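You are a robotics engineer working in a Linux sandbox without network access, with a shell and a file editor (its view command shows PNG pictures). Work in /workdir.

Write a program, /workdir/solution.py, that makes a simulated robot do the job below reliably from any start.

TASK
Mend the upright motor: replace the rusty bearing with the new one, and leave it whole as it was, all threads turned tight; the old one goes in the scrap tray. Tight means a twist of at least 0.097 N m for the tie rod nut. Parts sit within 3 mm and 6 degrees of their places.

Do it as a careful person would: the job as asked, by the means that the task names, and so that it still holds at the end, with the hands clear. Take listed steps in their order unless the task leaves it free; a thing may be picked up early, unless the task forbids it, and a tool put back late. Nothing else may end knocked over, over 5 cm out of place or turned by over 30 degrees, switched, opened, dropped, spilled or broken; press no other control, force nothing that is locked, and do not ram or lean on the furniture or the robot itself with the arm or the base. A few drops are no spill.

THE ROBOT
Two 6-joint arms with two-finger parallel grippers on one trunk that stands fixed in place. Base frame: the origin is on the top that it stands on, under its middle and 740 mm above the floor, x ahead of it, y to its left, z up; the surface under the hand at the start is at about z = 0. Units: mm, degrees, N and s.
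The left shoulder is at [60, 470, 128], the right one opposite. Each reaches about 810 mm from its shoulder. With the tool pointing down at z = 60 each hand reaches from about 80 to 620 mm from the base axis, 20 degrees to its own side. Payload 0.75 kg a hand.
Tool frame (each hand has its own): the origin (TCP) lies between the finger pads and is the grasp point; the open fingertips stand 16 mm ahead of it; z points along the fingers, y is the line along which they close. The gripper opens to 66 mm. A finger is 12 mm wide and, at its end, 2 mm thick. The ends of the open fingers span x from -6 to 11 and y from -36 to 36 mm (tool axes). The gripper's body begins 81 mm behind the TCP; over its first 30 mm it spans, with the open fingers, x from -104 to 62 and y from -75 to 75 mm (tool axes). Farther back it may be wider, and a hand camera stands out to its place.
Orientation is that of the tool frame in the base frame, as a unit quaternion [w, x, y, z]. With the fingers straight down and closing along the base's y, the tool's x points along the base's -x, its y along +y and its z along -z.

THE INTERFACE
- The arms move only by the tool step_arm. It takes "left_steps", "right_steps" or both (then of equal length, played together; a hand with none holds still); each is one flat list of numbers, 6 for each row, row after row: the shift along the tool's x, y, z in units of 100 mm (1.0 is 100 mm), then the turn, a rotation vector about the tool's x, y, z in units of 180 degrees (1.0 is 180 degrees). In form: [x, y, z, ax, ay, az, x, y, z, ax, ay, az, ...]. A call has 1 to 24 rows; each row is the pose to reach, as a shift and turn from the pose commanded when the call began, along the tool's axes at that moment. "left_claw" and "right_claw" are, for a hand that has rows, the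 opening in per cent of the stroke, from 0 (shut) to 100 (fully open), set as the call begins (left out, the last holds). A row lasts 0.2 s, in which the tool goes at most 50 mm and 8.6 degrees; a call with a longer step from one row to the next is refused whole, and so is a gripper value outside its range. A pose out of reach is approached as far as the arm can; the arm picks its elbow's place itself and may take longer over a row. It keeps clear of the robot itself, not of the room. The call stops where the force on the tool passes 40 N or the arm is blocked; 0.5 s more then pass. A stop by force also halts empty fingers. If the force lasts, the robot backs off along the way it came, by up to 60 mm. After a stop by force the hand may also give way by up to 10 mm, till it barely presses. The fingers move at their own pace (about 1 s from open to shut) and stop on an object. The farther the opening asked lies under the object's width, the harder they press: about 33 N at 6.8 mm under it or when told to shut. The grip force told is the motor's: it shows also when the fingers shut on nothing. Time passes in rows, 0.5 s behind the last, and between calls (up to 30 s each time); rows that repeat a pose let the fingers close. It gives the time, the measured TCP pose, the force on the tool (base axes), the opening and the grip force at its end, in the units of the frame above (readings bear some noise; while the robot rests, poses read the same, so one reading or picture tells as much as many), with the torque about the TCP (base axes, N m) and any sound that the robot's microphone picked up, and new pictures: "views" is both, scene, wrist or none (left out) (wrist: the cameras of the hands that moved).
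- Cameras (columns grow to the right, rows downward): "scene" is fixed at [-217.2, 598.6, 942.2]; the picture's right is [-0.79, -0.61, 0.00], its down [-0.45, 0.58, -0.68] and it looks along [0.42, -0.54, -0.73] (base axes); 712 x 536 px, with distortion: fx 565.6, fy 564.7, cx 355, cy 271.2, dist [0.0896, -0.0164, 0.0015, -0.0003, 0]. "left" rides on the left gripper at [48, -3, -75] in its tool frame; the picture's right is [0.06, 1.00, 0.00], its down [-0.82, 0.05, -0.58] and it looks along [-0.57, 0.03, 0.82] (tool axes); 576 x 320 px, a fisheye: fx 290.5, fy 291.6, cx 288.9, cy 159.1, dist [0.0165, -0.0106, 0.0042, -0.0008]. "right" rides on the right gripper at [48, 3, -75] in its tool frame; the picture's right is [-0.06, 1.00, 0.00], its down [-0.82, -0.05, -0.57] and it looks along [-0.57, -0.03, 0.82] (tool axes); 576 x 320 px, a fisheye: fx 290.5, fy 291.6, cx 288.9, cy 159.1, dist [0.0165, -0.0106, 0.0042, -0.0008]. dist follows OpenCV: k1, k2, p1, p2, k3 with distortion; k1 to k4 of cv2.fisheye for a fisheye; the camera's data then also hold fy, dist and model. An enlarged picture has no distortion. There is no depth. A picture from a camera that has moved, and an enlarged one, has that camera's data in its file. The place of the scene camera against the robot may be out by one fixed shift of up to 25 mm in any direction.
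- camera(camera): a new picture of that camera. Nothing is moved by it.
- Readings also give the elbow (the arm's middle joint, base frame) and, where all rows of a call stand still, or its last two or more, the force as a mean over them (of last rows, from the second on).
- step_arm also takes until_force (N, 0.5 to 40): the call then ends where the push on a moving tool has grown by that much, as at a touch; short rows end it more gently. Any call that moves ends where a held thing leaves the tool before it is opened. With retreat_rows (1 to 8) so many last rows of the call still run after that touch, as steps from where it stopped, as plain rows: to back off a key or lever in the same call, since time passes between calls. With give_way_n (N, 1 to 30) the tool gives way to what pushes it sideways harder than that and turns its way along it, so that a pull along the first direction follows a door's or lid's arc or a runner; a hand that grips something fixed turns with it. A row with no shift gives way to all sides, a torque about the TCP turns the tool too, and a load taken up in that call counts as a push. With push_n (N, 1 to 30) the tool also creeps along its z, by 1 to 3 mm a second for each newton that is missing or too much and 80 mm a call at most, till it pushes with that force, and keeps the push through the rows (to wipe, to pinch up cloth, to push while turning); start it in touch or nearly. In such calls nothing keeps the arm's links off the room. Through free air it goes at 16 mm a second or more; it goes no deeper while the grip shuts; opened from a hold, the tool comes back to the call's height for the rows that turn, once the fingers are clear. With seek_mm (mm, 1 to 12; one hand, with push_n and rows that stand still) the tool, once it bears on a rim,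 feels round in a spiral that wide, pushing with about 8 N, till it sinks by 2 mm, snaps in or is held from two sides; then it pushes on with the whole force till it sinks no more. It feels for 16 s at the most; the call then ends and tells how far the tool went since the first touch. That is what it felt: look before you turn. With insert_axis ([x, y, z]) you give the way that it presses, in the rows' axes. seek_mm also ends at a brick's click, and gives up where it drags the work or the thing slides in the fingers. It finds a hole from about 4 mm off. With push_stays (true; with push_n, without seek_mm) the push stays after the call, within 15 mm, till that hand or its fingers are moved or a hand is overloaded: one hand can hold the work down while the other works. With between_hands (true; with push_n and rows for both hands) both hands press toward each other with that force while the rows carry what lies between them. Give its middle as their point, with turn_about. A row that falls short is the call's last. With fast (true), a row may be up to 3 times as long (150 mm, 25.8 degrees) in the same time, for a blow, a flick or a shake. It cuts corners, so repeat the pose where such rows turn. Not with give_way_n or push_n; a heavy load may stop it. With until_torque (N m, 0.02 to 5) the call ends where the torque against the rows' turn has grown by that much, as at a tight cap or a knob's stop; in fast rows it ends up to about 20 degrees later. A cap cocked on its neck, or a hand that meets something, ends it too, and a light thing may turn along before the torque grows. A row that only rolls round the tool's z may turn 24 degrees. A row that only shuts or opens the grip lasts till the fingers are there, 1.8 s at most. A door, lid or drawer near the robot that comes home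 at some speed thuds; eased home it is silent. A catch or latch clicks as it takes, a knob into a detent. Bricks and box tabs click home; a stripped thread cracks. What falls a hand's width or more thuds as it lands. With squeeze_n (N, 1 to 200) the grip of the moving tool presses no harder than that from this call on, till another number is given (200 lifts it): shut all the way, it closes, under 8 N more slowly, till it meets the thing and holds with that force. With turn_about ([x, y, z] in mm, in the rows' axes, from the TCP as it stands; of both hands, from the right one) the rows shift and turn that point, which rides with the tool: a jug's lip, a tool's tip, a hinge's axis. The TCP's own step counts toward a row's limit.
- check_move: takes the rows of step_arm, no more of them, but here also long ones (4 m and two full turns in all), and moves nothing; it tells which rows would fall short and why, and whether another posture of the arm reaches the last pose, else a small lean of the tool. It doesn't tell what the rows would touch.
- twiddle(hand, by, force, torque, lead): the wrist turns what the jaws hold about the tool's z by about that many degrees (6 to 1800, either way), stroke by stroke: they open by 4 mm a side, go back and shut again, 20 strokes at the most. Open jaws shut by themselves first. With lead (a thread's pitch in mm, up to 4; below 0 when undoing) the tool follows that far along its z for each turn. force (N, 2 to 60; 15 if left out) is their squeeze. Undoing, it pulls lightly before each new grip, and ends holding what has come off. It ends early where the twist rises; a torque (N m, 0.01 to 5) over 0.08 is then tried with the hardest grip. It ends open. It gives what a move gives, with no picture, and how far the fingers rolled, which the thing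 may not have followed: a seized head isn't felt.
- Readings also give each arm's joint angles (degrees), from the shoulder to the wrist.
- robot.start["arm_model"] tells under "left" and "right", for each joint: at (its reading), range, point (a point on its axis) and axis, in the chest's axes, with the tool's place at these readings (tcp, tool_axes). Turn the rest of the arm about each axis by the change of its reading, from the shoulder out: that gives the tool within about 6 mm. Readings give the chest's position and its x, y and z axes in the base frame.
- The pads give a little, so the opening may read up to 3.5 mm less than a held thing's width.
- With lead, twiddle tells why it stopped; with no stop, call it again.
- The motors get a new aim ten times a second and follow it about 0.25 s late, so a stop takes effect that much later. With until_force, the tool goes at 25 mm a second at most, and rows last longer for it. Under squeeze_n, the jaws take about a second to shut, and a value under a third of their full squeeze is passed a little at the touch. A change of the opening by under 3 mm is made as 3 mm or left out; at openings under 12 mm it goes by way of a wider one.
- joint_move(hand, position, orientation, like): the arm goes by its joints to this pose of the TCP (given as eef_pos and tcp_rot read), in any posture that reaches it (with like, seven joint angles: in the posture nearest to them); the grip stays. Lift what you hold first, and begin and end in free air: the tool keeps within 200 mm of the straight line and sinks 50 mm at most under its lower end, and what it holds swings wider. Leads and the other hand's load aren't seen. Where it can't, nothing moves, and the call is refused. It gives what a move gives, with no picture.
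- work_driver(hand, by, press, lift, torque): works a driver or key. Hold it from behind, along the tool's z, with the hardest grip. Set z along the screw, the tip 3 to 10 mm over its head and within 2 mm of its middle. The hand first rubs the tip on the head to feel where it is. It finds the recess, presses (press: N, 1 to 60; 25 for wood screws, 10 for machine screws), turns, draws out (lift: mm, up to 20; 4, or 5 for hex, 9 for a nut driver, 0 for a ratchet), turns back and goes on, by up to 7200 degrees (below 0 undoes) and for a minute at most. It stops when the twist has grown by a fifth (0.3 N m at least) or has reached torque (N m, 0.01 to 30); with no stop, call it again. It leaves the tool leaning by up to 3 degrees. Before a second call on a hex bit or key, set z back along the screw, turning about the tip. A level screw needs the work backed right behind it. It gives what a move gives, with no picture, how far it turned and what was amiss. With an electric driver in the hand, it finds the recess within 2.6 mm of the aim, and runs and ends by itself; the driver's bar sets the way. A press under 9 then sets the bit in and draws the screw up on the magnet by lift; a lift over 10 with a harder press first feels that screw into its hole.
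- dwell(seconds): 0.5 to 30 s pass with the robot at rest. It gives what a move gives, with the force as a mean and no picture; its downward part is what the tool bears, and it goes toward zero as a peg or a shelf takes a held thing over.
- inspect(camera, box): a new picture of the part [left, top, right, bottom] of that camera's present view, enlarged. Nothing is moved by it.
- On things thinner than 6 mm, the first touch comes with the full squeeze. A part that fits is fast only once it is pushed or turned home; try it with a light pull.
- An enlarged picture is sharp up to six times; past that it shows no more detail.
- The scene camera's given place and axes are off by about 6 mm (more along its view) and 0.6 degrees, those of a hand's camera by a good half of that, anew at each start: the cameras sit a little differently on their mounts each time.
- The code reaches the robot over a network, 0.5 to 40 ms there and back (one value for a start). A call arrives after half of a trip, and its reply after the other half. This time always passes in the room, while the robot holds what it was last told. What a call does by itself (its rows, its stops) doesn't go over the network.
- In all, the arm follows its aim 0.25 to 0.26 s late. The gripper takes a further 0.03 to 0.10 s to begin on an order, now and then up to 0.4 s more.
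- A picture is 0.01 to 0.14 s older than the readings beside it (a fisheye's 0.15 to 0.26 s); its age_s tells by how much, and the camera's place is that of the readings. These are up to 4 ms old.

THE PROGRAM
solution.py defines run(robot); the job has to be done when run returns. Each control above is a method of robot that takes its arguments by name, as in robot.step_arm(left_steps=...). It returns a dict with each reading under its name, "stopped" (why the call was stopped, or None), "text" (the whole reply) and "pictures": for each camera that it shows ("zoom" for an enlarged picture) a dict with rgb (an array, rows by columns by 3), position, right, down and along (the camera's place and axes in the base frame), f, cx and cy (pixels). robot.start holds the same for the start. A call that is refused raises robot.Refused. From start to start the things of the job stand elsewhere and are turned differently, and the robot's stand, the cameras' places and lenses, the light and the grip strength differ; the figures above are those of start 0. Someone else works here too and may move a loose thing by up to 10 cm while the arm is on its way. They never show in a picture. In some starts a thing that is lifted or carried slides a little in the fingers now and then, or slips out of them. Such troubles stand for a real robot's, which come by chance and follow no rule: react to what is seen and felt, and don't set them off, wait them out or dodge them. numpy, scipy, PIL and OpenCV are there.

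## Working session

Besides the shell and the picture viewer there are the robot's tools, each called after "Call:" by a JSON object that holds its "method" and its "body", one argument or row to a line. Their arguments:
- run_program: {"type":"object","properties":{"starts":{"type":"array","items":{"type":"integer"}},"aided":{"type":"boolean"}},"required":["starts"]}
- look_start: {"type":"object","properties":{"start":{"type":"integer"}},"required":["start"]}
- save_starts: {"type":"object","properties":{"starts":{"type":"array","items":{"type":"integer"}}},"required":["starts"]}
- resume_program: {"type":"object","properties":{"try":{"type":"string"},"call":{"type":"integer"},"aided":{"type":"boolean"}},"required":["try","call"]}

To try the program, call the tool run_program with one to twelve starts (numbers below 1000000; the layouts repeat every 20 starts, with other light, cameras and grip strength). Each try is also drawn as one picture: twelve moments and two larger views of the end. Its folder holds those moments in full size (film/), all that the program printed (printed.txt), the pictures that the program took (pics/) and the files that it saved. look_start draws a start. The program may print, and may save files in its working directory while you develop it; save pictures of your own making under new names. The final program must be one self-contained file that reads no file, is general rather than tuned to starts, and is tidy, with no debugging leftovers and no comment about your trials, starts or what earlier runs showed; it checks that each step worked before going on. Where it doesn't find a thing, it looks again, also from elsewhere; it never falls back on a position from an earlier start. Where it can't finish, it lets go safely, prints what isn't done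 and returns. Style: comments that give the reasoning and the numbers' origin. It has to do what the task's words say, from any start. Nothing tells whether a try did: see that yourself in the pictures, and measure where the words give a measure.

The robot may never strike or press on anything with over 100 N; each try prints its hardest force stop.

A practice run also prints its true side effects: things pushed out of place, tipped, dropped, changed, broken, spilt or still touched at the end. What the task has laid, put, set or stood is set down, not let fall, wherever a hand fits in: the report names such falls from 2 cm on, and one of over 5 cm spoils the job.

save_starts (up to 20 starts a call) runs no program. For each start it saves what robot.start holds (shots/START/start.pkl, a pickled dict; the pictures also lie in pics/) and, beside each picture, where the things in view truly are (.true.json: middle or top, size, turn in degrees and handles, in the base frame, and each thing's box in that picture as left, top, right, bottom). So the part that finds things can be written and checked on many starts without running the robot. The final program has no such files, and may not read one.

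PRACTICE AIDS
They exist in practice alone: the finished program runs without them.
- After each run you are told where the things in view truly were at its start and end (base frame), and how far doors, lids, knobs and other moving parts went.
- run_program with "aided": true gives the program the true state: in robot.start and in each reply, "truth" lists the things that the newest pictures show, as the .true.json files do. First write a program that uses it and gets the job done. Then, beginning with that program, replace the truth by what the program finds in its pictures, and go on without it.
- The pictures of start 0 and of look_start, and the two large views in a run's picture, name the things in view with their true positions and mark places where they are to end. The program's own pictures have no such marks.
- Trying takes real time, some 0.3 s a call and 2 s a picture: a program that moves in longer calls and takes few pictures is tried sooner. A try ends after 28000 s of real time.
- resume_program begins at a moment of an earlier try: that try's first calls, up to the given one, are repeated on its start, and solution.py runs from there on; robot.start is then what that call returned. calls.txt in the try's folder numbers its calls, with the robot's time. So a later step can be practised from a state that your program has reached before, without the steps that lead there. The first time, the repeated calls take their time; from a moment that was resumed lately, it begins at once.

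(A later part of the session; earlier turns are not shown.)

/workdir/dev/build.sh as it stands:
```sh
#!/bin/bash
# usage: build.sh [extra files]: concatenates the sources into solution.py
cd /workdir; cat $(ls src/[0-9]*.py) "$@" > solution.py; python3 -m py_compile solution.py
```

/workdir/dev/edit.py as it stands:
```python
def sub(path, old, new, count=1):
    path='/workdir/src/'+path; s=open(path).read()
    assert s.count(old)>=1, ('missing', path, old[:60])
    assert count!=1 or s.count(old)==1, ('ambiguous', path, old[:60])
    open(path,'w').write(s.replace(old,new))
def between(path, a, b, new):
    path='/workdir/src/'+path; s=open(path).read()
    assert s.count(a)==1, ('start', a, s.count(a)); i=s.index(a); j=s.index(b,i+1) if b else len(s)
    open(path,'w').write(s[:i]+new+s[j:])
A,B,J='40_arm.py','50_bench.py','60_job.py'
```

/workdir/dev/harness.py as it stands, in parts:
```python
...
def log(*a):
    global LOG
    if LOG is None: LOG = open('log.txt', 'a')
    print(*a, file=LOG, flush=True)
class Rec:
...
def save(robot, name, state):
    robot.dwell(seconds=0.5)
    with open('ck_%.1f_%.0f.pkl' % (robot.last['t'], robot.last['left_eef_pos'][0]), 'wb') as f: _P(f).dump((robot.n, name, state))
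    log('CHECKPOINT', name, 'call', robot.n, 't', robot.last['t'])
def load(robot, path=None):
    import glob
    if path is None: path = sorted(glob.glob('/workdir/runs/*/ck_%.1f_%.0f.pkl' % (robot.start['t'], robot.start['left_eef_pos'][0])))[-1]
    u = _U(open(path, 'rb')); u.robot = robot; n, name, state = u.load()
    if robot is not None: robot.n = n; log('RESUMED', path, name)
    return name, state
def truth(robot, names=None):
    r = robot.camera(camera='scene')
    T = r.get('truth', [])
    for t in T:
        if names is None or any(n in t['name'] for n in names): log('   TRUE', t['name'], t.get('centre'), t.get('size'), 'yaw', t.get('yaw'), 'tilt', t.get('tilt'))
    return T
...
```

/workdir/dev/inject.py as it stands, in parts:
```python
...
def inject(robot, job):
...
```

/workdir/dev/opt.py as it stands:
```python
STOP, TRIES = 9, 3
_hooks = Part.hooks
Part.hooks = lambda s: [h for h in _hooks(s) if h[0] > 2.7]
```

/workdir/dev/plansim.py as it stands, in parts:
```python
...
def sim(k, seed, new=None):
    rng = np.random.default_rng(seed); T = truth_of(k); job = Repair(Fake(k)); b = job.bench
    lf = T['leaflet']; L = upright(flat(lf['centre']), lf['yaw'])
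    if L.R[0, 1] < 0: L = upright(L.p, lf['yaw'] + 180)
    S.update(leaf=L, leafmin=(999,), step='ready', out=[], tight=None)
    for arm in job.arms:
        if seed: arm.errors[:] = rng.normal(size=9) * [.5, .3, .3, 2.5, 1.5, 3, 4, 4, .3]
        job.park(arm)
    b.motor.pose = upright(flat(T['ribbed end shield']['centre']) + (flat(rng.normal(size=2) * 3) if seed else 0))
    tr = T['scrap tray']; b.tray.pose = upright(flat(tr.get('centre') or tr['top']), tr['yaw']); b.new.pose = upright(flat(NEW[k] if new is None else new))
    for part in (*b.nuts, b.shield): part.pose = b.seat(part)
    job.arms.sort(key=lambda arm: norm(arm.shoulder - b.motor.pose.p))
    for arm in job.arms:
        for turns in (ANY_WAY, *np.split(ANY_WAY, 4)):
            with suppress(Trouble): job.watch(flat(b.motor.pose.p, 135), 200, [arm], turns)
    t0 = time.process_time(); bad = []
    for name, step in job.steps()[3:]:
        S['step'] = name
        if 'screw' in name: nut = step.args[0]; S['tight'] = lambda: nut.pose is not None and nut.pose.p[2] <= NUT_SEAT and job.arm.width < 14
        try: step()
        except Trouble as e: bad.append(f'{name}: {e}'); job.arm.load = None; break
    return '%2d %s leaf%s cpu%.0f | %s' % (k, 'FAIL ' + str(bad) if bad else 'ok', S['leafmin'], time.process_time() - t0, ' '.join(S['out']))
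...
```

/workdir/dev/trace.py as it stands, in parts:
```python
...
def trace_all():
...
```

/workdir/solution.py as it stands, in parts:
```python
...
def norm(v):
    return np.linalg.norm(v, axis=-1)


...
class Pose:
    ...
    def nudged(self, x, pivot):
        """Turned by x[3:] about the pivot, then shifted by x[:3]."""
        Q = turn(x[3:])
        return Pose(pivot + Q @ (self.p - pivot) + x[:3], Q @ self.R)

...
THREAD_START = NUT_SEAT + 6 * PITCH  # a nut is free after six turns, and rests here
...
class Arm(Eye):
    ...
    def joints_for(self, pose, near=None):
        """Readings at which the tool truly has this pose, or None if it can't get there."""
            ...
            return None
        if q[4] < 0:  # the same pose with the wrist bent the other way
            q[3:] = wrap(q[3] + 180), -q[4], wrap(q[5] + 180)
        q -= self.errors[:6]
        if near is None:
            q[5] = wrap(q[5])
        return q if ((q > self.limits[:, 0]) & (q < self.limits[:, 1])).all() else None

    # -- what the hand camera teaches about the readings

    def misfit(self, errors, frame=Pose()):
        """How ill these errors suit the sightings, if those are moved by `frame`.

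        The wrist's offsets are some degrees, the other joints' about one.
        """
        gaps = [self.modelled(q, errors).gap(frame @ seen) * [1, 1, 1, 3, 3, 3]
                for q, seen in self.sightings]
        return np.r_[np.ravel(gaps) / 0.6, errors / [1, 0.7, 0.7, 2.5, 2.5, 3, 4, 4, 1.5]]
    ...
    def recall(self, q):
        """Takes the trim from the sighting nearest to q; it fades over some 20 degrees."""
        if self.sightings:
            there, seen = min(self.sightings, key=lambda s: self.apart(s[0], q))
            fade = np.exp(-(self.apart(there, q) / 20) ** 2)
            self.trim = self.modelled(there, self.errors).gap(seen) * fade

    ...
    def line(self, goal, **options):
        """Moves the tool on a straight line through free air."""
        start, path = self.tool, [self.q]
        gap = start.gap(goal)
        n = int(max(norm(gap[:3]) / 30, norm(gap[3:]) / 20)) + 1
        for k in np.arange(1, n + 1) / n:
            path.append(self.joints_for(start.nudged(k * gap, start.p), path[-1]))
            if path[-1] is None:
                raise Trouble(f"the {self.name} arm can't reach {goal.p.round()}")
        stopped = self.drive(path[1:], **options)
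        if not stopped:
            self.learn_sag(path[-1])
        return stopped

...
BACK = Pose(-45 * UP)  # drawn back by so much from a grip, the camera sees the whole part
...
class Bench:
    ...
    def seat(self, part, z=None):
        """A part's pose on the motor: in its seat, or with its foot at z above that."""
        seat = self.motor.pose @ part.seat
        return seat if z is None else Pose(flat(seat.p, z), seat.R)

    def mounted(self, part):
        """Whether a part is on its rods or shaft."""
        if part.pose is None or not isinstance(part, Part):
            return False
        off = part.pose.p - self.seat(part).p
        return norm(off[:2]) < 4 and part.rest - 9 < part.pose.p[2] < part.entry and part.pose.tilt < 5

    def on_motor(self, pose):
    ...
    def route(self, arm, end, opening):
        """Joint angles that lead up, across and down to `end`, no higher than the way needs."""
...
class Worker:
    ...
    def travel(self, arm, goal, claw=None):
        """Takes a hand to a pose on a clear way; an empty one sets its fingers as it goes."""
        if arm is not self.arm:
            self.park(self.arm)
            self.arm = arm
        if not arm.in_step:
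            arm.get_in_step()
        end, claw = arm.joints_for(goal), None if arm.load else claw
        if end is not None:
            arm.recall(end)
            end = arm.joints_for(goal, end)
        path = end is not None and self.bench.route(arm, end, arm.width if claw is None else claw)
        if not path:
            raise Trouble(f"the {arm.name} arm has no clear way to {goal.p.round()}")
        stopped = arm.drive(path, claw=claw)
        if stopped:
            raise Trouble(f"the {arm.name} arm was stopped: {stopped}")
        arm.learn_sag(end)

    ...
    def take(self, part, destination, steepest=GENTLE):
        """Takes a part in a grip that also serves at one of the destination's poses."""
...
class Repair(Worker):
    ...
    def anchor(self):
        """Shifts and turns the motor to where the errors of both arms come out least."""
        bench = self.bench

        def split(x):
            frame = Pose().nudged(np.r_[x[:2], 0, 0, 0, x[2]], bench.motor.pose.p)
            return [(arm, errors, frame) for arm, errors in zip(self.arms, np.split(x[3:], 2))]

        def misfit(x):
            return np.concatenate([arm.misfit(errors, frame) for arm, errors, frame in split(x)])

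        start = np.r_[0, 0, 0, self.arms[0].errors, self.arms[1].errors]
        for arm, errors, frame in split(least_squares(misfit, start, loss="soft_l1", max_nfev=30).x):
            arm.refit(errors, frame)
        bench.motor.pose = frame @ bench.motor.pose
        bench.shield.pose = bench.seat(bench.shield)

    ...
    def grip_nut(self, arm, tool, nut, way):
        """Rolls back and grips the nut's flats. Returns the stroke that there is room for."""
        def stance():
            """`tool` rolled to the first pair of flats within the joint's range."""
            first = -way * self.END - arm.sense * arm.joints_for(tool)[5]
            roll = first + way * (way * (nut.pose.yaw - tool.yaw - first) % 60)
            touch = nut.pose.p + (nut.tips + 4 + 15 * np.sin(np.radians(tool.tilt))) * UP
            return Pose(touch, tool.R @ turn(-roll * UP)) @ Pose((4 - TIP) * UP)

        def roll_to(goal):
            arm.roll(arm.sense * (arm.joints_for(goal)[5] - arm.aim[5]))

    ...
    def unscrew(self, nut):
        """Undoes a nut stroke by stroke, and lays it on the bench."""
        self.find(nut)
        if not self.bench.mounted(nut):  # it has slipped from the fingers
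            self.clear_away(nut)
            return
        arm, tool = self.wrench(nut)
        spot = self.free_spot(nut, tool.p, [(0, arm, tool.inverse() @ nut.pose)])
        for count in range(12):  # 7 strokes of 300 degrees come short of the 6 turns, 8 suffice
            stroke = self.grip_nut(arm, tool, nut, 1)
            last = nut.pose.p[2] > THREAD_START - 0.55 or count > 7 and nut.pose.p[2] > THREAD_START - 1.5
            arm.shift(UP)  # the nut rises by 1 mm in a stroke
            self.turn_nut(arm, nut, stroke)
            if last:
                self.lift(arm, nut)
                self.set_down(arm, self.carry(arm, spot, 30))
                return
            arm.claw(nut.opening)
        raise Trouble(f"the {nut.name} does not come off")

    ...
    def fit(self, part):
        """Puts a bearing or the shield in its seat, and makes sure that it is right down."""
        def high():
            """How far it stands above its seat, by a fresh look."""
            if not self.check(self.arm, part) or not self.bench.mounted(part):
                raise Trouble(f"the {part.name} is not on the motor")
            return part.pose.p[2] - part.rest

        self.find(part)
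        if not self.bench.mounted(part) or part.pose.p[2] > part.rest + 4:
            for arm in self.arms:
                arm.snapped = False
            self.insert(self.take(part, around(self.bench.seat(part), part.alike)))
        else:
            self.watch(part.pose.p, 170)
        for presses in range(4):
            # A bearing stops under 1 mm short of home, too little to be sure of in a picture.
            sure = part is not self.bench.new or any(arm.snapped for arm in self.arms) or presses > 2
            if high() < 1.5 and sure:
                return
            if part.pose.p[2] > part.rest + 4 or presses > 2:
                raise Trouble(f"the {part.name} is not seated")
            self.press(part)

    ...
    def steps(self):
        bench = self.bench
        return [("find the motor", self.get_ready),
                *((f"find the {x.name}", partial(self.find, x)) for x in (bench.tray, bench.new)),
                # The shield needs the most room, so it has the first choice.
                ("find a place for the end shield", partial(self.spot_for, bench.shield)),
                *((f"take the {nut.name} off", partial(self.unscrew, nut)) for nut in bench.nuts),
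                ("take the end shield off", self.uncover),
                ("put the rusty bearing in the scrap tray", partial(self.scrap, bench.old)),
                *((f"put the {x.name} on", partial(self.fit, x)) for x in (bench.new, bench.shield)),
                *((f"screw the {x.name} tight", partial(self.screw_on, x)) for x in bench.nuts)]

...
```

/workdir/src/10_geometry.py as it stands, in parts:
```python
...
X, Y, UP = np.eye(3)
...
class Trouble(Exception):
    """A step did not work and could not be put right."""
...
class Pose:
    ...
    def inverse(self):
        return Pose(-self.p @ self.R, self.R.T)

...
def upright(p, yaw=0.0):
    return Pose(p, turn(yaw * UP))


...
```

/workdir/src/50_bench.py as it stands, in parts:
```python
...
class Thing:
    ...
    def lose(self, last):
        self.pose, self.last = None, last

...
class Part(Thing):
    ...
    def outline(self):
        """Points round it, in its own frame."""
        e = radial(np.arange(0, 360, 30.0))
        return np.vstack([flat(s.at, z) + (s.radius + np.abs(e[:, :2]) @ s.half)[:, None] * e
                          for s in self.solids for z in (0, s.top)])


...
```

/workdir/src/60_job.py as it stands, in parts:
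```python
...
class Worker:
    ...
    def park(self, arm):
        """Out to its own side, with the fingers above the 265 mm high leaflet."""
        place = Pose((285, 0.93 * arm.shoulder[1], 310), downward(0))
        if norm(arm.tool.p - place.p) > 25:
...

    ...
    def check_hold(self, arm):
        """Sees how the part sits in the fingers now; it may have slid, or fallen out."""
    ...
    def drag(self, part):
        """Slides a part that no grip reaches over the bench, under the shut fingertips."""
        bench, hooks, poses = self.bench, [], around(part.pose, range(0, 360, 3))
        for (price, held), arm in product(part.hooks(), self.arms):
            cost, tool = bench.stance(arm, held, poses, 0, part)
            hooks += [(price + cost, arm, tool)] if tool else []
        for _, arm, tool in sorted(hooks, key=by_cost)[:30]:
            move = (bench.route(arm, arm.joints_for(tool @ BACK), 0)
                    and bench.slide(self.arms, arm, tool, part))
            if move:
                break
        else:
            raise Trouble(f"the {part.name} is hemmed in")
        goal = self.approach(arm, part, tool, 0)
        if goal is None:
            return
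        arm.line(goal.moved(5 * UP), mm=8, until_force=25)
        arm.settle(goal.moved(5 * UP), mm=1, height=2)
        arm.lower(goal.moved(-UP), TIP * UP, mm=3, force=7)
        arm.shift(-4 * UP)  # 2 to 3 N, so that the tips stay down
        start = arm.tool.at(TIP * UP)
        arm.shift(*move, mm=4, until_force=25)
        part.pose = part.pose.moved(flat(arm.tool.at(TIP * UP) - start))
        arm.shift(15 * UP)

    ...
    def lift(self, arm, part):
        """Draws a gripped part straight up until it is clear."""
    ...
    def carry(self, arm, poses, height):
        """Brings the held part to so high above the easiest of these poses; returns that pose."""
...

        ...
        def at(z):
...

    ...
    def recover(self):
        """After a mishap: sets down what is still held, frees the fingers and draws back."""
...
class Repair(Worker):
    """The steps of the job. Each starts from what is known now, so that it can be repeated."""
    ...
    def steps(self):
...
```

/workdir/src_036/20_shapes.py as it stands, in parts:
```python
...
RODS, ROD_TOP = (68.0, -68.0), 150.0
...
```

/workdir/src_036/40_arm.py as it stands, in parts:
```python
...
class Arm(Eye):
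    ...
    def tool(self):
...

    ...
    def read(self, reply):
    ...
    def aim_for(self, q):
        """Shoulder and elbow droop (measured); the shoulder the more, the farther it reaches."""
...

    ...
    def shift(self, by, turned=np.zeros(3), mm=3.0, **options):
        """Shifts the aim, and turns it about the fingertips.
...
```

```bash
cd /workdir; cat > /tmp/e7.py <<'EOF'
exec(open('/workdir/dev/edit.py').read())
between(J, '    def lift(self, arm, part):', '    def carry(self', '''    def lift(self, arm, part):
        """Draws a gripped part straight up until it is seen to be clear."""
        def lowest():
            return (arm.tool @ arm.held).at(part.outline())[:, 2].min()

        on_motor = self.bench.on_motor(part.pose)
        arm.load, arm.held, part.pose = part, arm.tool.inverse() @ part.pose, None
        clear = ROD_TOP if on_motor else lowest() + 10
        for _ in range(2):  # where the part sticks, the soft arm stays behind
            stopped = arm.shift((clear + 15 - lowest()) * UP)
            self.check_hold(arm)
            if stopped:
                break
            if lowest() > clear + 2:
                return
        raise Trouble(f"the {part.name} does not come away")

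''')
EOF
python3 /tmp/e7.py; for d in runs/03[1-6]_start*; do awk -v d=$d '/TROUBLE INJECTED/{inj=$0} /^TROUBLE.*held thing left|^TROUBLE.*slipped/{t=1; n=0; what=inj; inj=""; line=""} /==== STEP/{step=$0} t&&/TRUE/{ if ($0 ~ /bearing|shield/) line=line " |" substr($0,8); n++ } t&&/> recover|END/{print d, substr(step,10,32), (what?"INJ":"NAT"), line; t=0}' $d/log.txt 2>/dev/null; done | sed -E 's/\[[0-9.]+, [0-9.]+, [0-9.]+\] yaw [-0-9.]+//g; s/runs\///; s/ribbed end //; s/\.0//g' | cut -c1-220
```

```text
031_start3  6 take the end shield off #270  NAT  | shield [143, 51, 159]  tilt 19 | new bearing [132, -89, 6]  tilt 0
031_start5  6 take the end shield off #249  NAT  | shield [200, 100, 139]  tilt 0 | new bearing [293, -49, 6]  tilt 0
031_start9  9 put the end shield on #437 wa NAT  | shield [95, -273, 14]  tilt 0 | new bearing [200, 100, 141]  tilt 0 | rusty bearing [227, -130, 10]  tilt 0
035_start2  8 put the new bearing on #316 w NAT  | shield [87, -220, 14]  tilt 0 | new bearing [83, -63, 6]  tilt 0 | rusty bearing [222, -93, 10]  tilt 0
035_start5  7 put the rusty bearing in the  NAT  | shield [209, 302, 14]  tilt 0 | new bearing [293, -49, 6]  tilt 0 | rusty bearing [162, -47, 6]  tilt 180
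035_start8  9 put the end shield on #382 wa NAT  | shield [201, 307, 14]  tilt 0 | new bearing [200, 100, 141]  tilt 0 | rusty bearing [220, -144, 10]  tilt 0
035_start9  8 put the new bearing on #359 w NAT  | shield [87, -258, 14]  tilt 0 | new bearing [227, -346, 6]  tilt 0 | rusty bearing [217, -156, 10]  tilt 0
036_start24  6 take the end shield off #284  INJ  | shield [158, 267, 14]  tilt 0 | new bearing [3, -141, 6]  tilt 0
036_start24  7 put the rusty bearing in the  INJ  | shield [158, 267, 14]  tilt 0 | new bearing [3, -141, 6]  tilt 0 | rusty bearing [180, -71, 6]  tilt 180
036_start24  8 put the new bearing on #378 w INJ  | shield [158, 267, 14]  tilt 0 | new bearing [1, -135, 6]  tilt 0 | rusty bearing [200, -249, 10]  tilt 180
036_start27  7 put the rusty bearing in the  INJ  | shield [193, 298, 14]  tilt 0 | new bearing [133, -52, 6]  tilt 0 | rusty bearing [258, -97, 6]  tilt 0
036_start27  8 put the new bearing on #328 w INJ  | shield [193, 298, 14]  tilt 0 | new bearing [130, -59, 6]  tilt 0 | rusty bearing [270, -178, 10]  tilt 0
036_start27  9 put the end shield on #405 wa INJ  | shield [193, 299, 14]  tilt 0 | new bearing [200, 100, 141]  tilt 0 | rusty bearing [270, -178, 10]  tilt 0
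036_start30  6 take the end shield off #262  INJ  | shield [200, 99, 150]  tilt 8 | new bearing [215, -53, 6]  tilt 0
036_start30  7 put the rusty bearing in the  INJ  | shield [191, 297, 14]  tilt 0 | new bearing [215, -53, 6]  tilt 0 | rusty bearing [200, 103, 149]  tilt 27
036_start30  8 put the new bearing on #395 w INJ  | shield [191, 297, 14]  tilt 0 | new bearing [212, -43, 6]  tilt 0 | rusty bearing [255, -199, 10]  tilt 0
036_start30  9 put the end shield on #471 wa INJ  | shield [188, 268, 14]  tilt 0 | new bearing [200, 100, 141]  tilt 0 | rusty bearing [255, -199, 10]  tilt 0
036_start31  7 put the rusty bearing in the  INJ  | shield [151, 219, 14]  tilt 0 | new bearing [33, -255, 6]  tilt 0 | rusty bearing [-453, -638, -717]  tilt 90
036_start31  9 put the end shield on #517 wa INJ  | shield [149, 228, 14]  tilt 0 | new bearing [200, 0, 141]  tilt 0
036_start33  6 take the end shield off #262  INJ  | shield [200, 50, 139]  tilt 0 | new bearing [181, -298, 6]  tilt 0
036_start33  7 put the rusty bearing in the  INJ  | shield [129, 258, 14]  tilt 0 | new bearing [181, -298, 6]  tilt 0 | rusty bearing [234, 50, 132]  tilt 167
036_start33  8 put the new bearing on #373 w INJ  | shield [129, 258, 14]  tilt 0 | new bearing [128, -126, 6]  tilt 180 | rusty bearing [229, -153, 10]  tilt 180
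036_start35  7 put the rusty bearing in the  INJ  | shield [209, 302, 14]  tilt 0 | new bearing [91, -134, 6]  tilt 0 | rusty bearing [236, 114, 133]  tilt 164
036_start35  8 put the new bearing on #356 w INJ  | shield [209, 302, 14]  tilt 0 | new bearing [101, -151, 6]  tilt 0 | rusty bearing [251, -199, 10]  tilt 180
036_start35  9 put the end shield on #441 wa INJ  | shield [205, 307, 14]  tilt 0 | new bearing [200, 100, 141]  tilt 0 | rusty bearing [251, -199, 10]  tilt 180
036_start36  7 put the rusty bearing in the  INJ  | shield [211, 301, 14]  tilt 0 | new bearing [165, -87, 6]  tilt 0 | rusty bearing [66, -16, 6]  tilt 180
036_start38  6 take the end shield off #252  INJ  | shield [200, 100, 139]  tilt 0 | new bearing [155, -3, 6]  tilt 0
036_start38  7 put the rusty bearing in the  INJ  | shield [203, 300, 14]  tilt 0 | new bearing [155, -3, 6]  tilt 0 | rusty bearing [197, 74, 134]  tilt 21
036_start38  8 put the new bearing on #369 w INJ  | shield [203, 300, 14]  tilt 0 | new bearing [150, -9, 6]  tilt 0 | rusty bearing [181, -163, 10]  tilt 0
036_start41  7 put the rusty bearing in the  INJ  | shield [128, 181, 14]  tilt 0 | new bearing [52, -149, 6]  tilt 0 | rusty bearing [198, -118, 141]  tilt 90
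036_start43  7 put the rusty bearing in the  INJ  | shield [148, 264, 14]  tilt 0 | new bearing [132, -89, 6]  tilt 0 | rusty bearing [184, -117, 6]  tilt 180
036_start43  8 put the new bearing on #344 w INJ  | shield [148, 264, 14]  tilt 0 | new bearing [146, 17, 132]  tilt 12 | rusty bearing [200, -250, 10]  tilt 180
036_start43  9 put the end shield on #414 wa INJ  | shield [114, 195, 14]  tilt 0 | new bearing [150, 50, 141]  tilt 0 | rusty bearing [200, -250, 10]  tilt 180
036_start49  6 take the end shield off #258  INJ  | shield [209, 101, 154]  tilt 8 | new bearing [15, -113, 6]  tilt 0
036_start49  7 put the rusty bearing in the  INJ  | shield [89, -260, 14]  tilt 0 | new bearing [15, -113, 6]  tilt 0 | rusty bearing [576, 174, 18]  tilt 90
036_start54  6 take the end shield off #265  INJ  | shield [109, -128, 14]  tilt 0 | new bearing [84, -43, 6]  tilt 0 | rusty bearing [200, 100, 141]  tilt 0
036_start54  7 put the rusty bearing in the  INJ  | shield [109, -128, 14]  tilt 0 | new bearing [84, -43, 6]  tilt 0 | rusty bearing [199, 97, 149]  tilt 34
036_start54  8 put the new bearing on #354 w INJ  | shield [109, -128, 14]  tilt 0 | new bearing [82, -50, 6]  tilt 0 | rusty bearing [246, -108, 10]  tilt 0
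```

```bash
cd /workdir; cat > dev/main.py <<'EOF'

def run(robot):
    import traceback
    robot = CUR['r'] = Rec(robot); trace_all(); first = 0; T0 = time.time()
    if robot.start['t'] > 0 and 'FROM' in globals():
        first, job = load(robot, FROM); CUR['base'] = 500
        for arm in job.arms: arm.read(robot.start); arm.aim = arm.aim_for(arm.q); arm.in_step = False; arm.load = None
        patch(job)
    elif robot.start['t'] > 0:
        first, job = load(robot); CUR['base'] = 500
    else: job = Repair(robot)
    if 'inject' in globals(): inject(robot, job)
    for i, (name, step) in enumerate(job.steps()):
        if i < first: continue
        if i and i > first: save(robot, i, job)
        if i >= STOP: break
        log('==== STEP', i, name, '#%d' % robot.n, 'wall %.0f' % (time.time() - T0), time.strftime('%H:%M:%S'))
        for attempt in range(TRIES):
            try: step(); break
            except Trouble as e:
                print(name, '-', e); log('TROUBLE', e); truth(robot)
                if attempt == TRIES - 1: return
                with suppress(Trouble): job.recover()
            except Exception: log(traceback.format_exc()); raise
        if robot.last.get('truth') is not None and i > 2: truth(robot, ['nut', 'bearing', 'shield'])
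    job.park(job.arm); print('done', robot.n); log('END wall %.0f' % (time.time() - T0))
EOF
echo "STOP, TRIES = 9, 2" > dev/opt.py; dev/build.sh dev/harness.py dev/trace.py dev/opt.py dev/main.py; grep -nE "CHECKPOINT|TROUBLE|> recover" runs/036_start36/log.txt | cut -c1-150; ls runs/036_start36/ck*; sed -n '/TROUBLE INJECTED/,+22p' runs/036_start36/log.txt | cut -c1-200
```

```text
42:CHECKPOINT 1 call 47 t 91.1
55:CHECKPOINT 2 call 54 t 100.2
64:CHECKPOINT 3 call 57 t 101.7
75:CHECKPOINT 4 call 63 t 115.6
146:CHECKPOINT 5 call 159 t 253.9
217:CHECKPOINT 6 call 249 t 381.0
248:CHECKPOINT 7 call 274 t 418.5
271:TROUBLE INJECTED ('rusty bearing', 'off') at <[201.2  99.6 180.7] y0.5 t0.5>
274:TROUBLE the right arm was stopped: the held thing left the tool
283:> recover()  #293
314:TROUBLE the right arm has no clear way to [ 97. -22.  58.]
323:> recover()  #316
333:TROUBLE the right arm has no clear way to [ 97. -22.  58.]
342:> recover()  #321
352:TROUBLE the right arm has no clear way to [ 97. -22.  58.]
361:> recover()  #326
371:TROUBLE the right arm has no clear way to [ 97. -22.  58.]
runs/036_start36/ck_100.2_283.pkl
runs/036_start36/ck_101.7_283.pkl
runs/036_start36/ck_115.6_109.pkl
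runs/036_start36/ck_253.9_214.pkl
runs/036_start36/ck_381.0_213.pkl
runs/036_start36/ck_418.5_216.pkl
runs/036_start36/ck_91.1_283.pkl
TROUBLE INJECTED ('rusty bearing', 'off') at <[201.2  99.6 180.7] y0.5 t0.5>
 ! travel: the right arm was stopped: the held thing left the tool
! carry: the right arm was stopped: the held thing left the tool
TROUBLE the right arm was stopped: the held thing left the tool
   TRUE ribbed end shield [211.0, 301.0, 14.0] [156.0, 112.0, 28.0] yaw -134.0 tilt 0
   TRUE new bearing [165.0, -87.0, 6.0] [35.0, 35.0, 11.0] yaw 82.0 tilt 0
   TRUE tie rod nut [211.0, -40.0, 6.0] [15.0, 13.0, 11.0] yaw 16.0 tilt 0
   TRUE tie rod nut [210.0, -79.0, 6.0] [15.0, 13.0, 11.0] yaw -15.0 tilt 0
   TRUE rusty bearing [66.0, -16.0, 6.0] [35.0, 35.0, 11.0] yaw -173.0 tilt 180
   TRUE scrap tray None [128.0, 88.0] yaw -90.0 tilt None
   TRUE leaflet [460.0, 245.0, 133.0] [420.0, 193.0, 265.0] yaw -86.0 tilt 0
   TRUE scrap tray [250.0, -200.0, 16.0] [140.0, 100.0, 32.0] yaw -90.0 tilt 0
> recover()  #293
> find(scrap tray)  #297
> find(rusty bearing)  #297
 > search(rusty bearing)  #297
  travel(right, <[230.2  18.8 205.8] y-75.0 t5.0>) -> None q[ 72.   32.6  48.2  -0.9  94.8 -34.4] lag[-0.41 -1.89 -0.17 -0.08 -0.32 -0.3 ] F[ 4. 14.  3.] w66.0 tip[225.9  21.3 184.5] (2c 0.1s)
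  fix(right) -> fit(0.56/721 <[200.8 101.4  -0.1] y-0.3 t0.1> d[-0.3  0.   0.  -0.1  0.   0.1]) v070 trim[ 0.22  0.   -0.14  0.22  0.26  0.01] (2c 0.4s)
  > spot(right, rusty bearing, [201.3 101.7 178.3], 140)  #301
   candidates(., [ 71.3 -28.3], [331.3 231.7], 140) -> [[227.2 130.1 140. ]..11] [227. 130.] [202.  76.] [206.  22.] [231.  24.] [171. 161.] v071 (0c 0.0s)
   match_found(., [201.3 101.7 140. ]) -> fit(0.22/24 <[201.1 105.4 148. ] y0.4 t37.1> d[ -0.5   5.2   7.2 -16.9  -4.3   0. ]) rusty bearing v072 (0c 0.7s)
   match_found(., [227.2 130.1 140. ]) -> fit(0.11/26 <[225.  131.  140.2] y0.0 t1.0> d[-2.3  0.9  0.2 -0.5 -0.9 -0. ]) rusty bearing v073 (0c 0.8s)
   match_found(., [201.8  75.6 140. ]) -> fit(0.12/29 <[205.8  81.8 126.7] y0.2 t24.3> d[  3.4   6.5 -13.5  -3.6  -6.    0. ]) rusty bearing v074 (0c 0.8s)
```

Call:
{"method": "resume_program", "body": {
  "try": "035_start2",
  "call": 316,
  "aided": true
}}

```text
start 2: the program ran to its end; ended at 655 s after 80 calls; force stops 1, the hardest at 44 N; side effects: none; picture: runs/038_start2/film.png
truly, at the start (base frame, mm): ribbed end shield middle [200.0, 100.0, 139.0], turned -90.0 degrees; new bearing middle [82.0, 72.0, 6.0], turned 79.0 degrees; tie rod nut middle [200.0, 168.0, 142.0], turned -90.0 degrees; tie rod nut middle [200.0, 32.0, 142.0], turned -90.0 degrees; scrap tray top [251.0, -85.0, 4.0], turned -165.0 degrees; leaflet middle [510.0, 430.0, 133.0], turned -90.0 degrees
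truly, at the end (base frame, mm): ribbed end shield middle [87.0, -220.0, 14.0], turned -1.0 degrees; new bearing middle [200.0, 100.0, 141.0], turned 0.0 degrees; tie rod nut middle [249.0, 400.0, 6.0], turned -105.0 degrees; tie rod nut middle [126.0, 221.0, 6.0], turned -151.0 degrees; rusty bearing middle [221.0, -92.0, 10.0], turned -166.0 degrees; scrap tray top [251.0, -85.0, 4.0], turned -165.0 degrees; leaflet middle [510.0, 430.0, 133.0], turned -90.0 degrees
done 396
```

```bash
cd /workdir; cut -c1-230 runs/038_start2/log.txt | sed -n 7,34p; cat > dev/opt.py <<'EOF'
STOP, TRIES = 8, 2
FROM = '/workdir/runs/036_start36/ck_418.5_216.pkl'
def patch(job):
    job.arm = [a for a in job.arms if a.name == 'right'][0]; job.bench.old.lose(upright((70, -10, 20)))
EOF
dev/build.sh dev/harness.py dev/trace.py dev/opt.py dev/main.py
```

```text
  > drag(new bearing)  #316
   slide([left, right], right, <[86.4 62.  27.4] y27.0 t53.0>, new bearing) -> [[  38.8 -144.9    0. ], [-8.9 -4.5  0. ]]  (0c 3.6s)
    travel(left, <[285.  437.2 310. ] y180.0 t0.0>) -> None q[  8.3 -22.9  96.1   0.  106.3   3.5] lag[-0.13 -0.28 -0.69 -0.12  0.13  0.28] F[-3.  0. -3.] w65.8 tip[286.2 437.7 298.6] (2c 0.1s)
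   travel(right, <[102.7  30.   54.5] y27.0 t53.0>) -> None q[ 71.5  20.4 114.2  88.1  36.5 153.5] lag[ 0.15 -0.19 -0.21  0.27 -0.27  0.14] F[0. 2. 3.] w0.0 tip[98.9 40.1 45.7] (4c 0.2s)
   check(right, new bearing) -> True <[84.8 73.1  1.1] y-0.0 t0.0> fit(0.48/104 <[84.8 73.1  1.1] y-0.0 t0.7> d[ 2.4 -3.6 -4.3  0.7  0.   0. ]) v501 (2c 0.3s)
   settle(<[88.8 58.5 28. ] y27.0 t53.0>) -> True gap[-0.73 -0.5  -0.74  0.2   0.31  0.18] (0c 0.0s)
   lower(<[88.8 58.5 22. ] y27.0 t53.0>, [ 0.  0. 16.]) -> None q[ 75.   28.3 108.5  93.   34.  151.1] lag[ 0.25 -0.29 -0.66  0.49  0.09 -0.26] F[-1. -7.  3.] w0.0 tip[83.2 70.3 11.3] (3c 0.0s)
   shift([-0. -0. -4.]) -> None q[ 75.   28.6 108.3  93.7  34.1 150.6] lag[ 0.2   0.02 -0.44  0.68  0.06 -0.8 ] F[-0. -8.  8.] w0.0 tip[83.  71.8 11.2] (1c 0.0s)
   shift([  38.8 -144.9    0. ], [-8.9 -4.5  0. ]) -> None q[ 64.3  11.4 131.9  80.3  35.7 150.6] lag[-0.44 -0.95  0.07 -0.43  0.23  0.49] F[ 1.  6. -2.] w0.0 tip[118.4 -70.1  10.2] (2c 0.1s)
   shift([ 0.  0. 15.]) -> None q[ 64.1   9.4 132.   76.4  36.1 155.3] lag[-0.27 -1.4  -0.63 -0.63  0.55  0.97] F[ 1.  3. -4.] w0.0 tip[118.6 -73.9  19.1] (1c 0.0s)
 > find(new bearing)  #330
 > grasp(new bearing, right, <[126.1 -67.2  20.1] y-165.0 t16.0>)  #330
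  travel(right, <[138.1 -64.   63.3] y-165.0 t16.0>) -> None q[71.9 21.5 93.3 15.  75.9 54.2] lag[ 0.3  -0.17 -0.23  0.34 -0.01 -0.24] F[1. 0. 3.] w52.0 tip[135.1 -66.1  49.1] (2c 0.1s)
  check(right, new bearing) -> True <[121.6 -67.9   0. ] y-0.0 t0.0> fit(0.50/104 <[121.6 -67.9  -0. ] y-0.1 t1.4> d[ 1.4  0.8 -1.1  1.2 -0.7  0. ]) v502 (2c 0.2s)
  settle(<[127.5 -66.3  18.9] y-165.0 t16.0>) -> True gap[ 0.36 -0.1   0.32  0.05  0.04 -0.08] (6c 0.0s)
  > lift(right, new bearing)  #342
   shift([ 0.  0. 25.]) -> None q[73.6 23.2 96.1 15.4 72.  54.7] lag[ 0.19 -1.98 -0.78  0.02  0.04  0.4 ] F[-0. -0. -5.] w33.5 tip[122.1 -68.2  24.1] foot<[120.9 -69.   20.6] y-0.0 t0.5> (1c 0.0s)
   check_hold(right) -> None v503 0.56 held [ 0.97 -0.01 19.13] [ -1.7 -16.4  14.9] d[-0.5  0.6  1.7 -0.2 -0.5  0. ] q[73.5 23.1 96.  15.4 72.  54.7] lag[ 0.2  -1.87 -0.75 -0.    0.03  0.4 ] F[0] w33.5 tip[122.2 -67.9  25. ] foot<
 < grasp -> True  (15c 0.7s)
< take -> right  (29c 77.3s)
> insert(right)  #345
 > carry(right, [<[204.7 100.3 135. ] y0.5 t0.0>..24], 27.00)  #345
  travel(right, <[206.2  94.1 180.1] y105.6 t16.4>) -> None q[ 72.3  38.8  40.9   9.5  87.8 149.1] lag[-0.24 -0.58 -0.86  0.1  -0.39  0.45] F[ -5. -16.  -6.] w33.5 tip[203.8  97.5 167.9] foot<[203.3  99.2 165.2] y-89.3 t0.0> (1c 0
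 < carry -> <[204.7 100.3 135. ] y-89.5 t0.0>  (1c 0.1s)
 fix(right) -> fit(0.60/351 <[204.4 100.9   0.2] y0.4 t0.1> d[ 0.   0.1  0.2  0.1  0.1 -0. ]) v504 trim[ 0.19 -0.12 -0.02 -0.12 -0.1  -0.01] (2c 0.4s)
 check_hold(right) -> None v505 0.56 held [ 1.03 -0.06 18.86] [ -1.6 -16.   14.9] d[-0.  -0.1  0.3  0.4  0.2  0. ] q[ 72.3  39.   40.6   9.5  87.8 149.2] lag[-0.26 -0.76 -0.53  0.1  -0.42  0.38] F[0] w33.5 tip[204.   98.1 167.9] f
 settle(<[206.2  94.3 168.8] y105.6 t16.0>, [ 1.  -0.1 18.9]) -> True gap[-0.23 -0.27 -1.14 -0.08 -0.03  0.15] (3c 0.0s)
 lower(<[206.2  94.3 161.8] y105.6 t16.0>, [ 1.  -0.1 18.9]) -> None q[ 72.2  38.4  45.9   9.4  83.3 148.5] lag[ 0.2  -1.69 -0.06  0.08 -0.06  0.35] F[3. 9. 2.] w33.5 tip[205.3  98.4 145.4] foot<[204.8 100.1 142.9] y-89.3 t0.2> (4
```

Call:
{"method": "resume_program", "body": {
  "try": "036_start36",
  "call": 297,
  "aided": true
}}

```text
start 36: the program ran to its end; ended at 511 s after 36 calls; force stops 0; side effects: none; picture: runs/039_start36/film.png
truly, at the start (base frame, mm): ribbed end shield middle [200.0, 100.0, 139.0], turned -90.0 degrees; new bearing middle [165.0, -87.0, 6.0], turned 82.0 degrees; tie rod nut middle [200.0, 168.0, 142.0], turned -90.0 degrees; tie rod nut middle [200.0, 32.0, 142.0], turned -90.0 degrees; scrap tray top [250.0, -200.0, 4.0], turned -90.0 degrees; scrap tray middle [250.0, -200.0, 16.0], turned -90.0 degrees; leaflet middle [460.0, 245.0, 133.0], turned -86.0 degrees
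truly, at the end (base frame, mm): ribbed end shield middle [211.0, 301.0, 14.0], turned -134.0 degrees; new bearing middle [165.0, -87.0, 6.0], turned 82.0 degrees; tie rod nut middle [211.0, -40.0, 6.0], turned 16.0 degrees; tie rod nut middle [210.0, -79.0, 6.0], turned -15.0 degrees; rusty bearing middle [250.0, -200.0, 10.0], turned -144.0 degrees; scrap tray top [250.0, -200.0, 4.0], turned -90.0 degrees; leaflet middle [460.0, 245.0, 133.0], turned -86.0 degrees; scrap tray middle [250.0, -200.0, 16.0], turned -90.0 degrees
done 310
```

```bash
cd /workdir; grep -E "drag|slide|lower|shift" runs/039_start36/log.txt | cut -c1-200 | head; cat > dev/opt.py <<'EOF'
STOP, TRIES = 9, 2
FROM = '/workdir/runs/035_start2/ck_498.6_222.pkl'
def patch(job):
    job.arm = [a for a in job.arms if a.name == 'right'][0]; job.bench.new.lose(job.bench.new.pose)
EOF
dev/build.sh dev/harness.py dev/trace.py dev/opt.py dev/main.py
```

```text
   shift([ 0.  0. 25.]) -> None q[  74.3   23.1  105.8   46.7   52.7 -109.3] lag[ 0.05 -1.61 -0.92  0.18  0.38  0.25] F[ 0.  1. -5.] w33.8 tip[ 62.8 -14.8  28.9] foot<[ 66.8 -16.6  21.6] y0.3 t0.3> (1
 shift([-0.  -0.  -8.5]) -> None q[  41.4   27.1  103.    21.6   81.7 -149.7] lag[-0.26  0.31 -0.08  0.26 -0.42 -0.61] F[-0. -2. 10.] w33.8 tip[ 245.2 -198.8   12.7] foot<[ 250.  -198.8    5.4] y28.8 
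```

Call:
{"method": "resume_program", "body": {
  "try": "037_start2",
  "call": 407,
  "aided": true
}}

```text
start 2: the program ran to its end; ended at 922 s after 81 calls; force stops 1, the hardest at 42 N; side effects: none; picture: runs/040_start2/film.png
truly, at the start (base frame, mm): ribbed end shield middle [200.0, 100.0, 139.0], turned -90.0 degrees; new bearing middle [82.0, 72.0, 6.0], turned 79.0 degrees; tie rod nut middle [200.0, 168.0, 142.0], turned -90.0 degrees; tie rod nut middle [200.0, 32.0, 142.0], turned -90.0 degrees; scrap tray top [251.0, -85.0, 4.0], turned -165.0 degrees; leaflet middle [510.0, 430.0, 133.0], turned -90.0 degrees
truly, at the end (base frame, mm): ribbed end shield middle [87.0, -220.0, 14.0], turned -1.0 degrees; new bearing middle [200.0, 100.0, 141.0], turned 32.0 degrees; tie rod nut middle [249.0, 400.0, 6.0], turned -105.0 degrees; tie rod nut middle [126.0, 221.0, 6.0], turned -151.0 degrees; rusty bearing middle [227.0, -104.0, 10.0], turned -160.0 degrees; scrap tray top [256.0, -94.0, 4.0], turned -159.0 degrees; leaflet middle [510.0, 430.0, 133.0], turned -90.0 degrees
done 397
```

```bash
cd /workdir; grep -E "> drag|slide|lower|shift|> grasp|check\(" runs/040_start2/log.txt | cut -c1-200 | head -12; cp -r src src_040; awk 'length > 100 {print FILENAME": "FNR": "length}' src/*; python3 -m pyflakes --version; python3 -m flake8 --version; python3 -m pycodestyle --version; dev/build.sh; python3 - <<'EOF'
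import ast, re, collections
src = open('/workdir/solution.py').read(); t = ast.parse(src)
names = collections.Counter(re.findall(r'[A-Za-z_]\w*', re.sub(r'#.*', '', src)))
for n in ast.walk(t):
    if isinstance(n, (ast.FunctionDef, ast.ClassDef)) and names[n.name] < 2: print('unused def', n.name)
    if isinstance(n, ast.Name) and isinstance(n.ctx, ast.Store) and names[n.id] < 2: print('unused var', n.id, n.lineno)
    if isinstance(n, ast.Attribute) and isinstance(n.ctx, ast.Store) and names[n.attr] < 2: print('unused attr', n.attr, n.lineno)
    if isinstance(n, ast.FunctionDef):
        loads = {m.id for m in ast.walk(n) if isinstance(m, ast.Name) and isinstance(m.ctx, ast.Load)}
        for m in ast.walk(n):
            if isinstance(m, ast.Name) and isinstance(m.ctx, ast.Store) and m.id not in loads and m.id != '_': print('unused local', n.name, m.id)
        for a in n.args.args:
            if a.arg not in loads and a.arg != 'self': print('unused arg', n.name, a.arg)
EOF
```

```text
  > drag(new bearing)  #326
   slide([left, right], left, <[ 77.8 157.7  25.9] y-70.3 t32.0>, new bearing) -> [[23.3 86.9  0. ], [ 17.3 -10.    0. ]]  (0c 3.2s)
   check(left, new bearing) -> True <[ 71.8 146.2   0. ] y-0.0 t0.0> fit(0.53/109 <[ 71.8 146.2  -0.2] y-0.0 t0.5> d[-1.7  0.2 -0.2 -0.4 -0.2 -0. ]) v506 (2c 0.2s)
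   lower(<[ 76.1 157.9  24.9] y-70.3 t32.0>, [ 0.  0. 16.]) -> None q[ 73.6  -2.7 144.1  56.5  27.3 124.9] lag[-0.1  -0.11 -0.23 -0.53  0.26  0.71] F[-0. -0.  2.] w0.0 tip[ 71.7 147.8  11.6] (3c 0.0s)
   shift([-0. -0. -4.]) -> None q[ 73.6  -1.9 144.1  57.7  26.9 123.9] lag[-0.06 -0.07 -0.03 -0.02  0.05 -0.1 ] F[-1. -0.  5.] w0.0 tip[ 71.9 147.4   8.3] (1c 0.0s)
   shift([23.3 86.9  0. ], [ 17.3 -10.    0. ]) -> None q[ 74.5 -11.9 147.7  14.1  37.1 164. ] lag[ 0.04 -0.48  0.04 -0.29  0.53  0.35] F[ 2. -5. -1.] w0.0 tip[ 95.4 233.    7.4] (1c 0.0s)
   shift([ 0.  0. 15.]) -> None q[ 74.5 -14.5 147.4  12.8  41.3 165.4] lag[ 0.07 -0.67 -1.   -0.06  0.23  0.48] F[ 0.  1. -5.] w0.0 tip[ 93.3 241.8  17. ] (1c 0.0s)
 > grasp(new bearing, left, <[100.7 231.8  19.1] y180.0 t12.0>)  #344
  check(left, new bearing) -> True <[ 94.6 234.4   0. ] y-0.0 t0.0> fit(0.44/93 <[ 94.6 234.4  -0.5] y-0.0 t1.1> d[-0.6  2.7 -0.5 -0.8  0.8 -0. ]) v507 (2c 0.2s)
   shift([ 0.  0. 25.]) -> None q[ 71.4  -6.9 139.   14.1  54.4  57.6] lag[ 0.17 -0.92 -0.94 -0.05  0.21  0.12] F[-0.  0. -6.] w33.8 tip[ 94.4 241.2  21.3] foot<[ 92.3 240.5  19.4] y0.0 t1.5> (1c 0.0s
 lower(<[207.4  95.8 161.1] y120.1 t12.2>, [ 1.5  0.1 17.8]) -> None q[67.7 16.6 81.7  2.6 93.2  3. ] lag[-0.08 -0.95 -0.26 -0.07  0.31  0.15] F[ 1. -4.  0.] w33.8 tip[205.7  98.4 144.5] foot<[204.8 1
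 lower(<[207.5  95.9 152.1] y120.0 t12.1>, [ 1.5  0.1 17.8]) -> None q[67.7 16.  83.5  2.6 90.9  2.4] lag[-0.09  0.14  0.58 -0.1  -0.2   0.33] F[ 2. -5. 14.] w33.8 tip[205.7  98.2 138.4] foot<[204.9  
src/50_bench.py: 264: 103
src/60_job.py: 464: 101
src/60_job.py: 516: 106
src/60_job.py: 619: 101
src/60_job.py: 637: 101
unused def __matmul__
python3.13: No module named pyflakes
python3.13: No module named flake8
python3.13: No module named pycodestyle
```

```bash
cd /workdir; cat > src/00_header.py <<'EOF'
"""Mends the upright motor: its rusty bearing goes into the scrap tray, the new one takes its place.

The order is the leaflet's: tie rod nuts off, end shield off, bearings changed, shield on, nuts
tight. Three ideas carry the program.

- Things are found by fitting models of their edges to pictures, since the cameras give no depth.
- The arms' readings are out by millimetres and degrees, while the parts need about 1 mm. So the
  hand cameras keep sighting the motor, which stands fixed, and that puts the readings right.
- Nothing is taken on trust: a part is looked at before it is gripped, in the fingers and in its
  seat. After a mishap the hand lets go safely, the part is searched for and the step is repeated.

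Units are mm, degrees, N and N m; places are in the robot's base frame unless a comment says else.
"""
EOF
cat > /tmp/e8.py <<'EOF'
exec(open('/workdir/dev/edit.py').read())
sub('00_header.py', 'unless a comment says else', 'unless noted otherwise')
sub(B, '''        off = part.pose.p - self.seat(part).p
        return norm(off[:2]) < 4 and part.rest - 9 < part.pose.p[2] < part.entry and part.pose.tilt < 5
''', '''        off, z = norm((part.pose.p - self.seat(part).p)[:2]), part.pose.p[2]
        return off < 4 and part.rest - 9 < z < part.entry and part.pose.tilt < 5
''')
sub(J, '''        for arm, errors, frame in split(least_squares(misfit, start, loss="soft_l1", max_nfev=30).x):
''', '''        best = least_squares(misfit, start, loss="soft_l1", max_nfev=30).x
        for arm, errors, frame in split(best):
''')
sub(J, '''        for count in range(12):  # 7 strokes of 300 degrees come short of the 6 turns, 8 suffice
            stroke = self.grip_nut(arm, tool, nut, 1)
            last = nut.pose.p[2] > THREAD_START - 0.55 or count > 7 and nut.pose.p[2] > THREAD_START - 1.5
''', '''        for count in range(12):
            stroke = self.grip_nut(arm, tool, nut, 1)
            # A stroke of 300 degrees frees a nut that looks half a millimetre short of free.
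            # Eight strokes make the six turns, so after them the looks get more slack.
            last = THREAD_START - nut.pose.p[2] < (0.55 if count < 8 else 1.5)
''')
sub(J, '''            sure = part is not self.bench.new or any(arm.snapped for arm in self.arms) or presses > 2
            if high() < 1.5 and sure:
''', '''            home = part is not self.bench.new or any(arm.snapped for arm in self.arms)
            if high() < 1.5 and (home or presses > 2):
''')
sub(J, '''                *((f"put the {x.name} on", partial(self.fit, x)) for x in (bench.new, bench.shield)),
''', '''                ("put the new bearing on", partial(self.fit, bench.new)),
                ("put the end shield on", partial(self.fit, bench.shield)),
''')
sub(A, '''    # -- what the hand camera teaches about the readings
''', '''    def reach(self, pose, near=None):
        """Like joints_for, for a pose that the arm has to take."""
        q = self.joints_for(pose, near)
        if q is None:
            raise Trouble(f"the {self.name} arm can't reach {pose.p.round()}")
        return q

    # -- what the hand camera teaches about the readings
''')
sub(A, '''            path.append(self.joints_for(start.nudged(k * gap, start.p), path[-1]))
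            if path[-1] is None:
                raise Trouble(f"the {self.name} arm can't reach {goal.p.round()}")
''', '''            path.append(self.reach(start.nudged(k * gap, start.p), path[-1]))
''')
sub(J, 'arm.sense * arm.joints_for(tool)[5]', 'arm.sense * arm.reach(tool)[5]')
sub(J, '(arm.joints_for(goal)[5] - arm.aim[5])', '(arm.reach(goal)[5] - arm.aim[5])')
between(J, '''        end, claw = arm.joints_for(goal), None if arm.load else claw
''', '''        if not path:
''', '''        near, claw = arm.reach(goal), None if arm.load else claw
        arm.recall(near)
        end = arm.reach(goal, near)
        path = self.bench.route(arm, end, arm.width if claw is None else claw)
''')
sub(J, 'bench.route(arm, arm.joints_for(tool @ BACK), 0)', 'bench.route(arm, arm.reach(tool @ BACK), 0)')
EOF
python3 /tmp/e8.py; awk 'length > 100 {print FILENAME": "FNR": "length}' src/*; dev/build.sh; wc solution.py; (python3 dev/plansim.py 1 0 1 3 4 5 6 7 8 9 10 2>&1 | cut -c1-130 > /tmp/p1.txt) & (python3 dev/plansim.py 3 11 12 13 14 15 16 17 18 19 1 2>&1 | cut -c1-130 > /tmp/p2.txt); wait; cat /tmp/p1.txt /tmp/p2.txt
```

```text
 1940 11904 91934 solution.py
 0 ok leaf(188, 'take the second nut off', array([230., 360.,  17.])) cpu16 | end:l0/0.1 end:r16/1.4 bare[150 280] fir:l0/0.0 bare
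 1 ok leaf(87, 'put the new bearing on', array([136.,  58.,  19.])) cpu19 | end:r0/0.1 end:l20/1.5 bare[130 160] fir:l0/0.1 bare[1
 3 ok leaf(113, 'take the first nut off', array([210., 180.,  17.])) cpu16 | end:l8/0.2 end:r16/0.6 bare[130 260] fir:l1/0.8 bare[
 4 ok leaf(32, 'take the first nut off', array([209., 180.,  17.])) cpu20 | end:l8/0.2 end:r16/0.6 bare[130 260] fir:l1/0.8 bare[2
 5 ok leaf(131, 'take the second nut off', array([230., 360.,  17.])) cpu13 | end:l0/0.1 end:r16/1.4 bare[150 280] fir:l0/0.0 bare
 6 ok leaf(103, 'put the new bearing on', array([219., -38.,  19.])) cpu12 | end:l0/0.1 end:r16/1.4 bare[150 280] fir:l0/0.0 bare[
 7 ok leaf(79, 'take the second nut off', array([230., 360.,  17.])) cpu12 | end:l0/0.1 end:r16/1.4 bare[150 280] fir:l0/0.0 bare[
 8 ok leaf(87, 'take the second nut off', array([230., 360.,  17.])) cpu17 | end:l0/0.1 end:r16/1.4 bare[150 280] fir:l0/0.0 bare[
 9 ok leaf(18, 'take the second nut off', array([250., 320.,  17.])) cpu14 | end:l0/0.1 end:r16/1.4 bare[150 280] fir:l0/0.0 bare[
10 ok leaf(81, 'take the second nut off', array([ 224., -119.,  102.])) cpu12 | end:l0/0.1 end:r16/1.4 bare[150 280] fir:l0/0.0 ba
11 ok leaf(121, 'take the first nut off', array([243., 373.,  92.])) cpu14 | end:r0/0.1 end:l0/0.1 bare[130 220] fir:l0/0.0 bare[2
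12 ok leaf(130, 'take the first nut off', array([230., 360.,  17.])) cpu14 | end:l0/0.1 end:r0/0.1 bare[130 260] fir:l0/0.0 bare[2
13 ok leaf(127, 'take the second nut off', array([230., 200.,  17.])) cpu13 | end:l0/0.1 end:r0/0.1 bare[130 260] fir:l0/0.0 bare[
14 ok leaf(44, 'take the first nut off', array([230., 360.,  17.])) cpu14 | end:l0/0.1 end:r16/1.4 bare[150 280] fir:l0/0.0 bare[2
15 ok leaf(129, 'take the end shield off', array([150., 277.,  27.])) cpu13 | end:l0/0.1 end:r16/1.4 bare[150 280] fir:l0/0.0 bare
16 ok leaf(118, 'take the end shield off', array([150., 277.,  27.])) cpu12 | end:l0/0.1 end:r16/1.4 bare[150 280] fir:l0/0.0 bare
17 ok leaf(122, 'take the end shield off', array([151., 277.,  27.])) cpu14 | end:l0/0.1 end:r16/1.5 bare[150 280] fir:l0/0.0 bare
18 ok leaf(172, 'take the second nut off', array([210., -80.,  17.])) cpu13 | end:l0/0.1 end:r16/1.4 bare[150 280] fir:l0/0.0 bare
19 ok leaf(146, 'take the end shield off', array([150., 277.,  27.])) cpu15 | end:l0/0.1 end:r16/1.4 bare[150 280] fir:l0/0.0 bare
 1 ok leaf(63, 'take the first nut off', array([210.,  40.,  17.])) cpu19 | end:r0/0.1 end:l20/1.5 bare[130 140] fir:l0/0.0 bare[2
```

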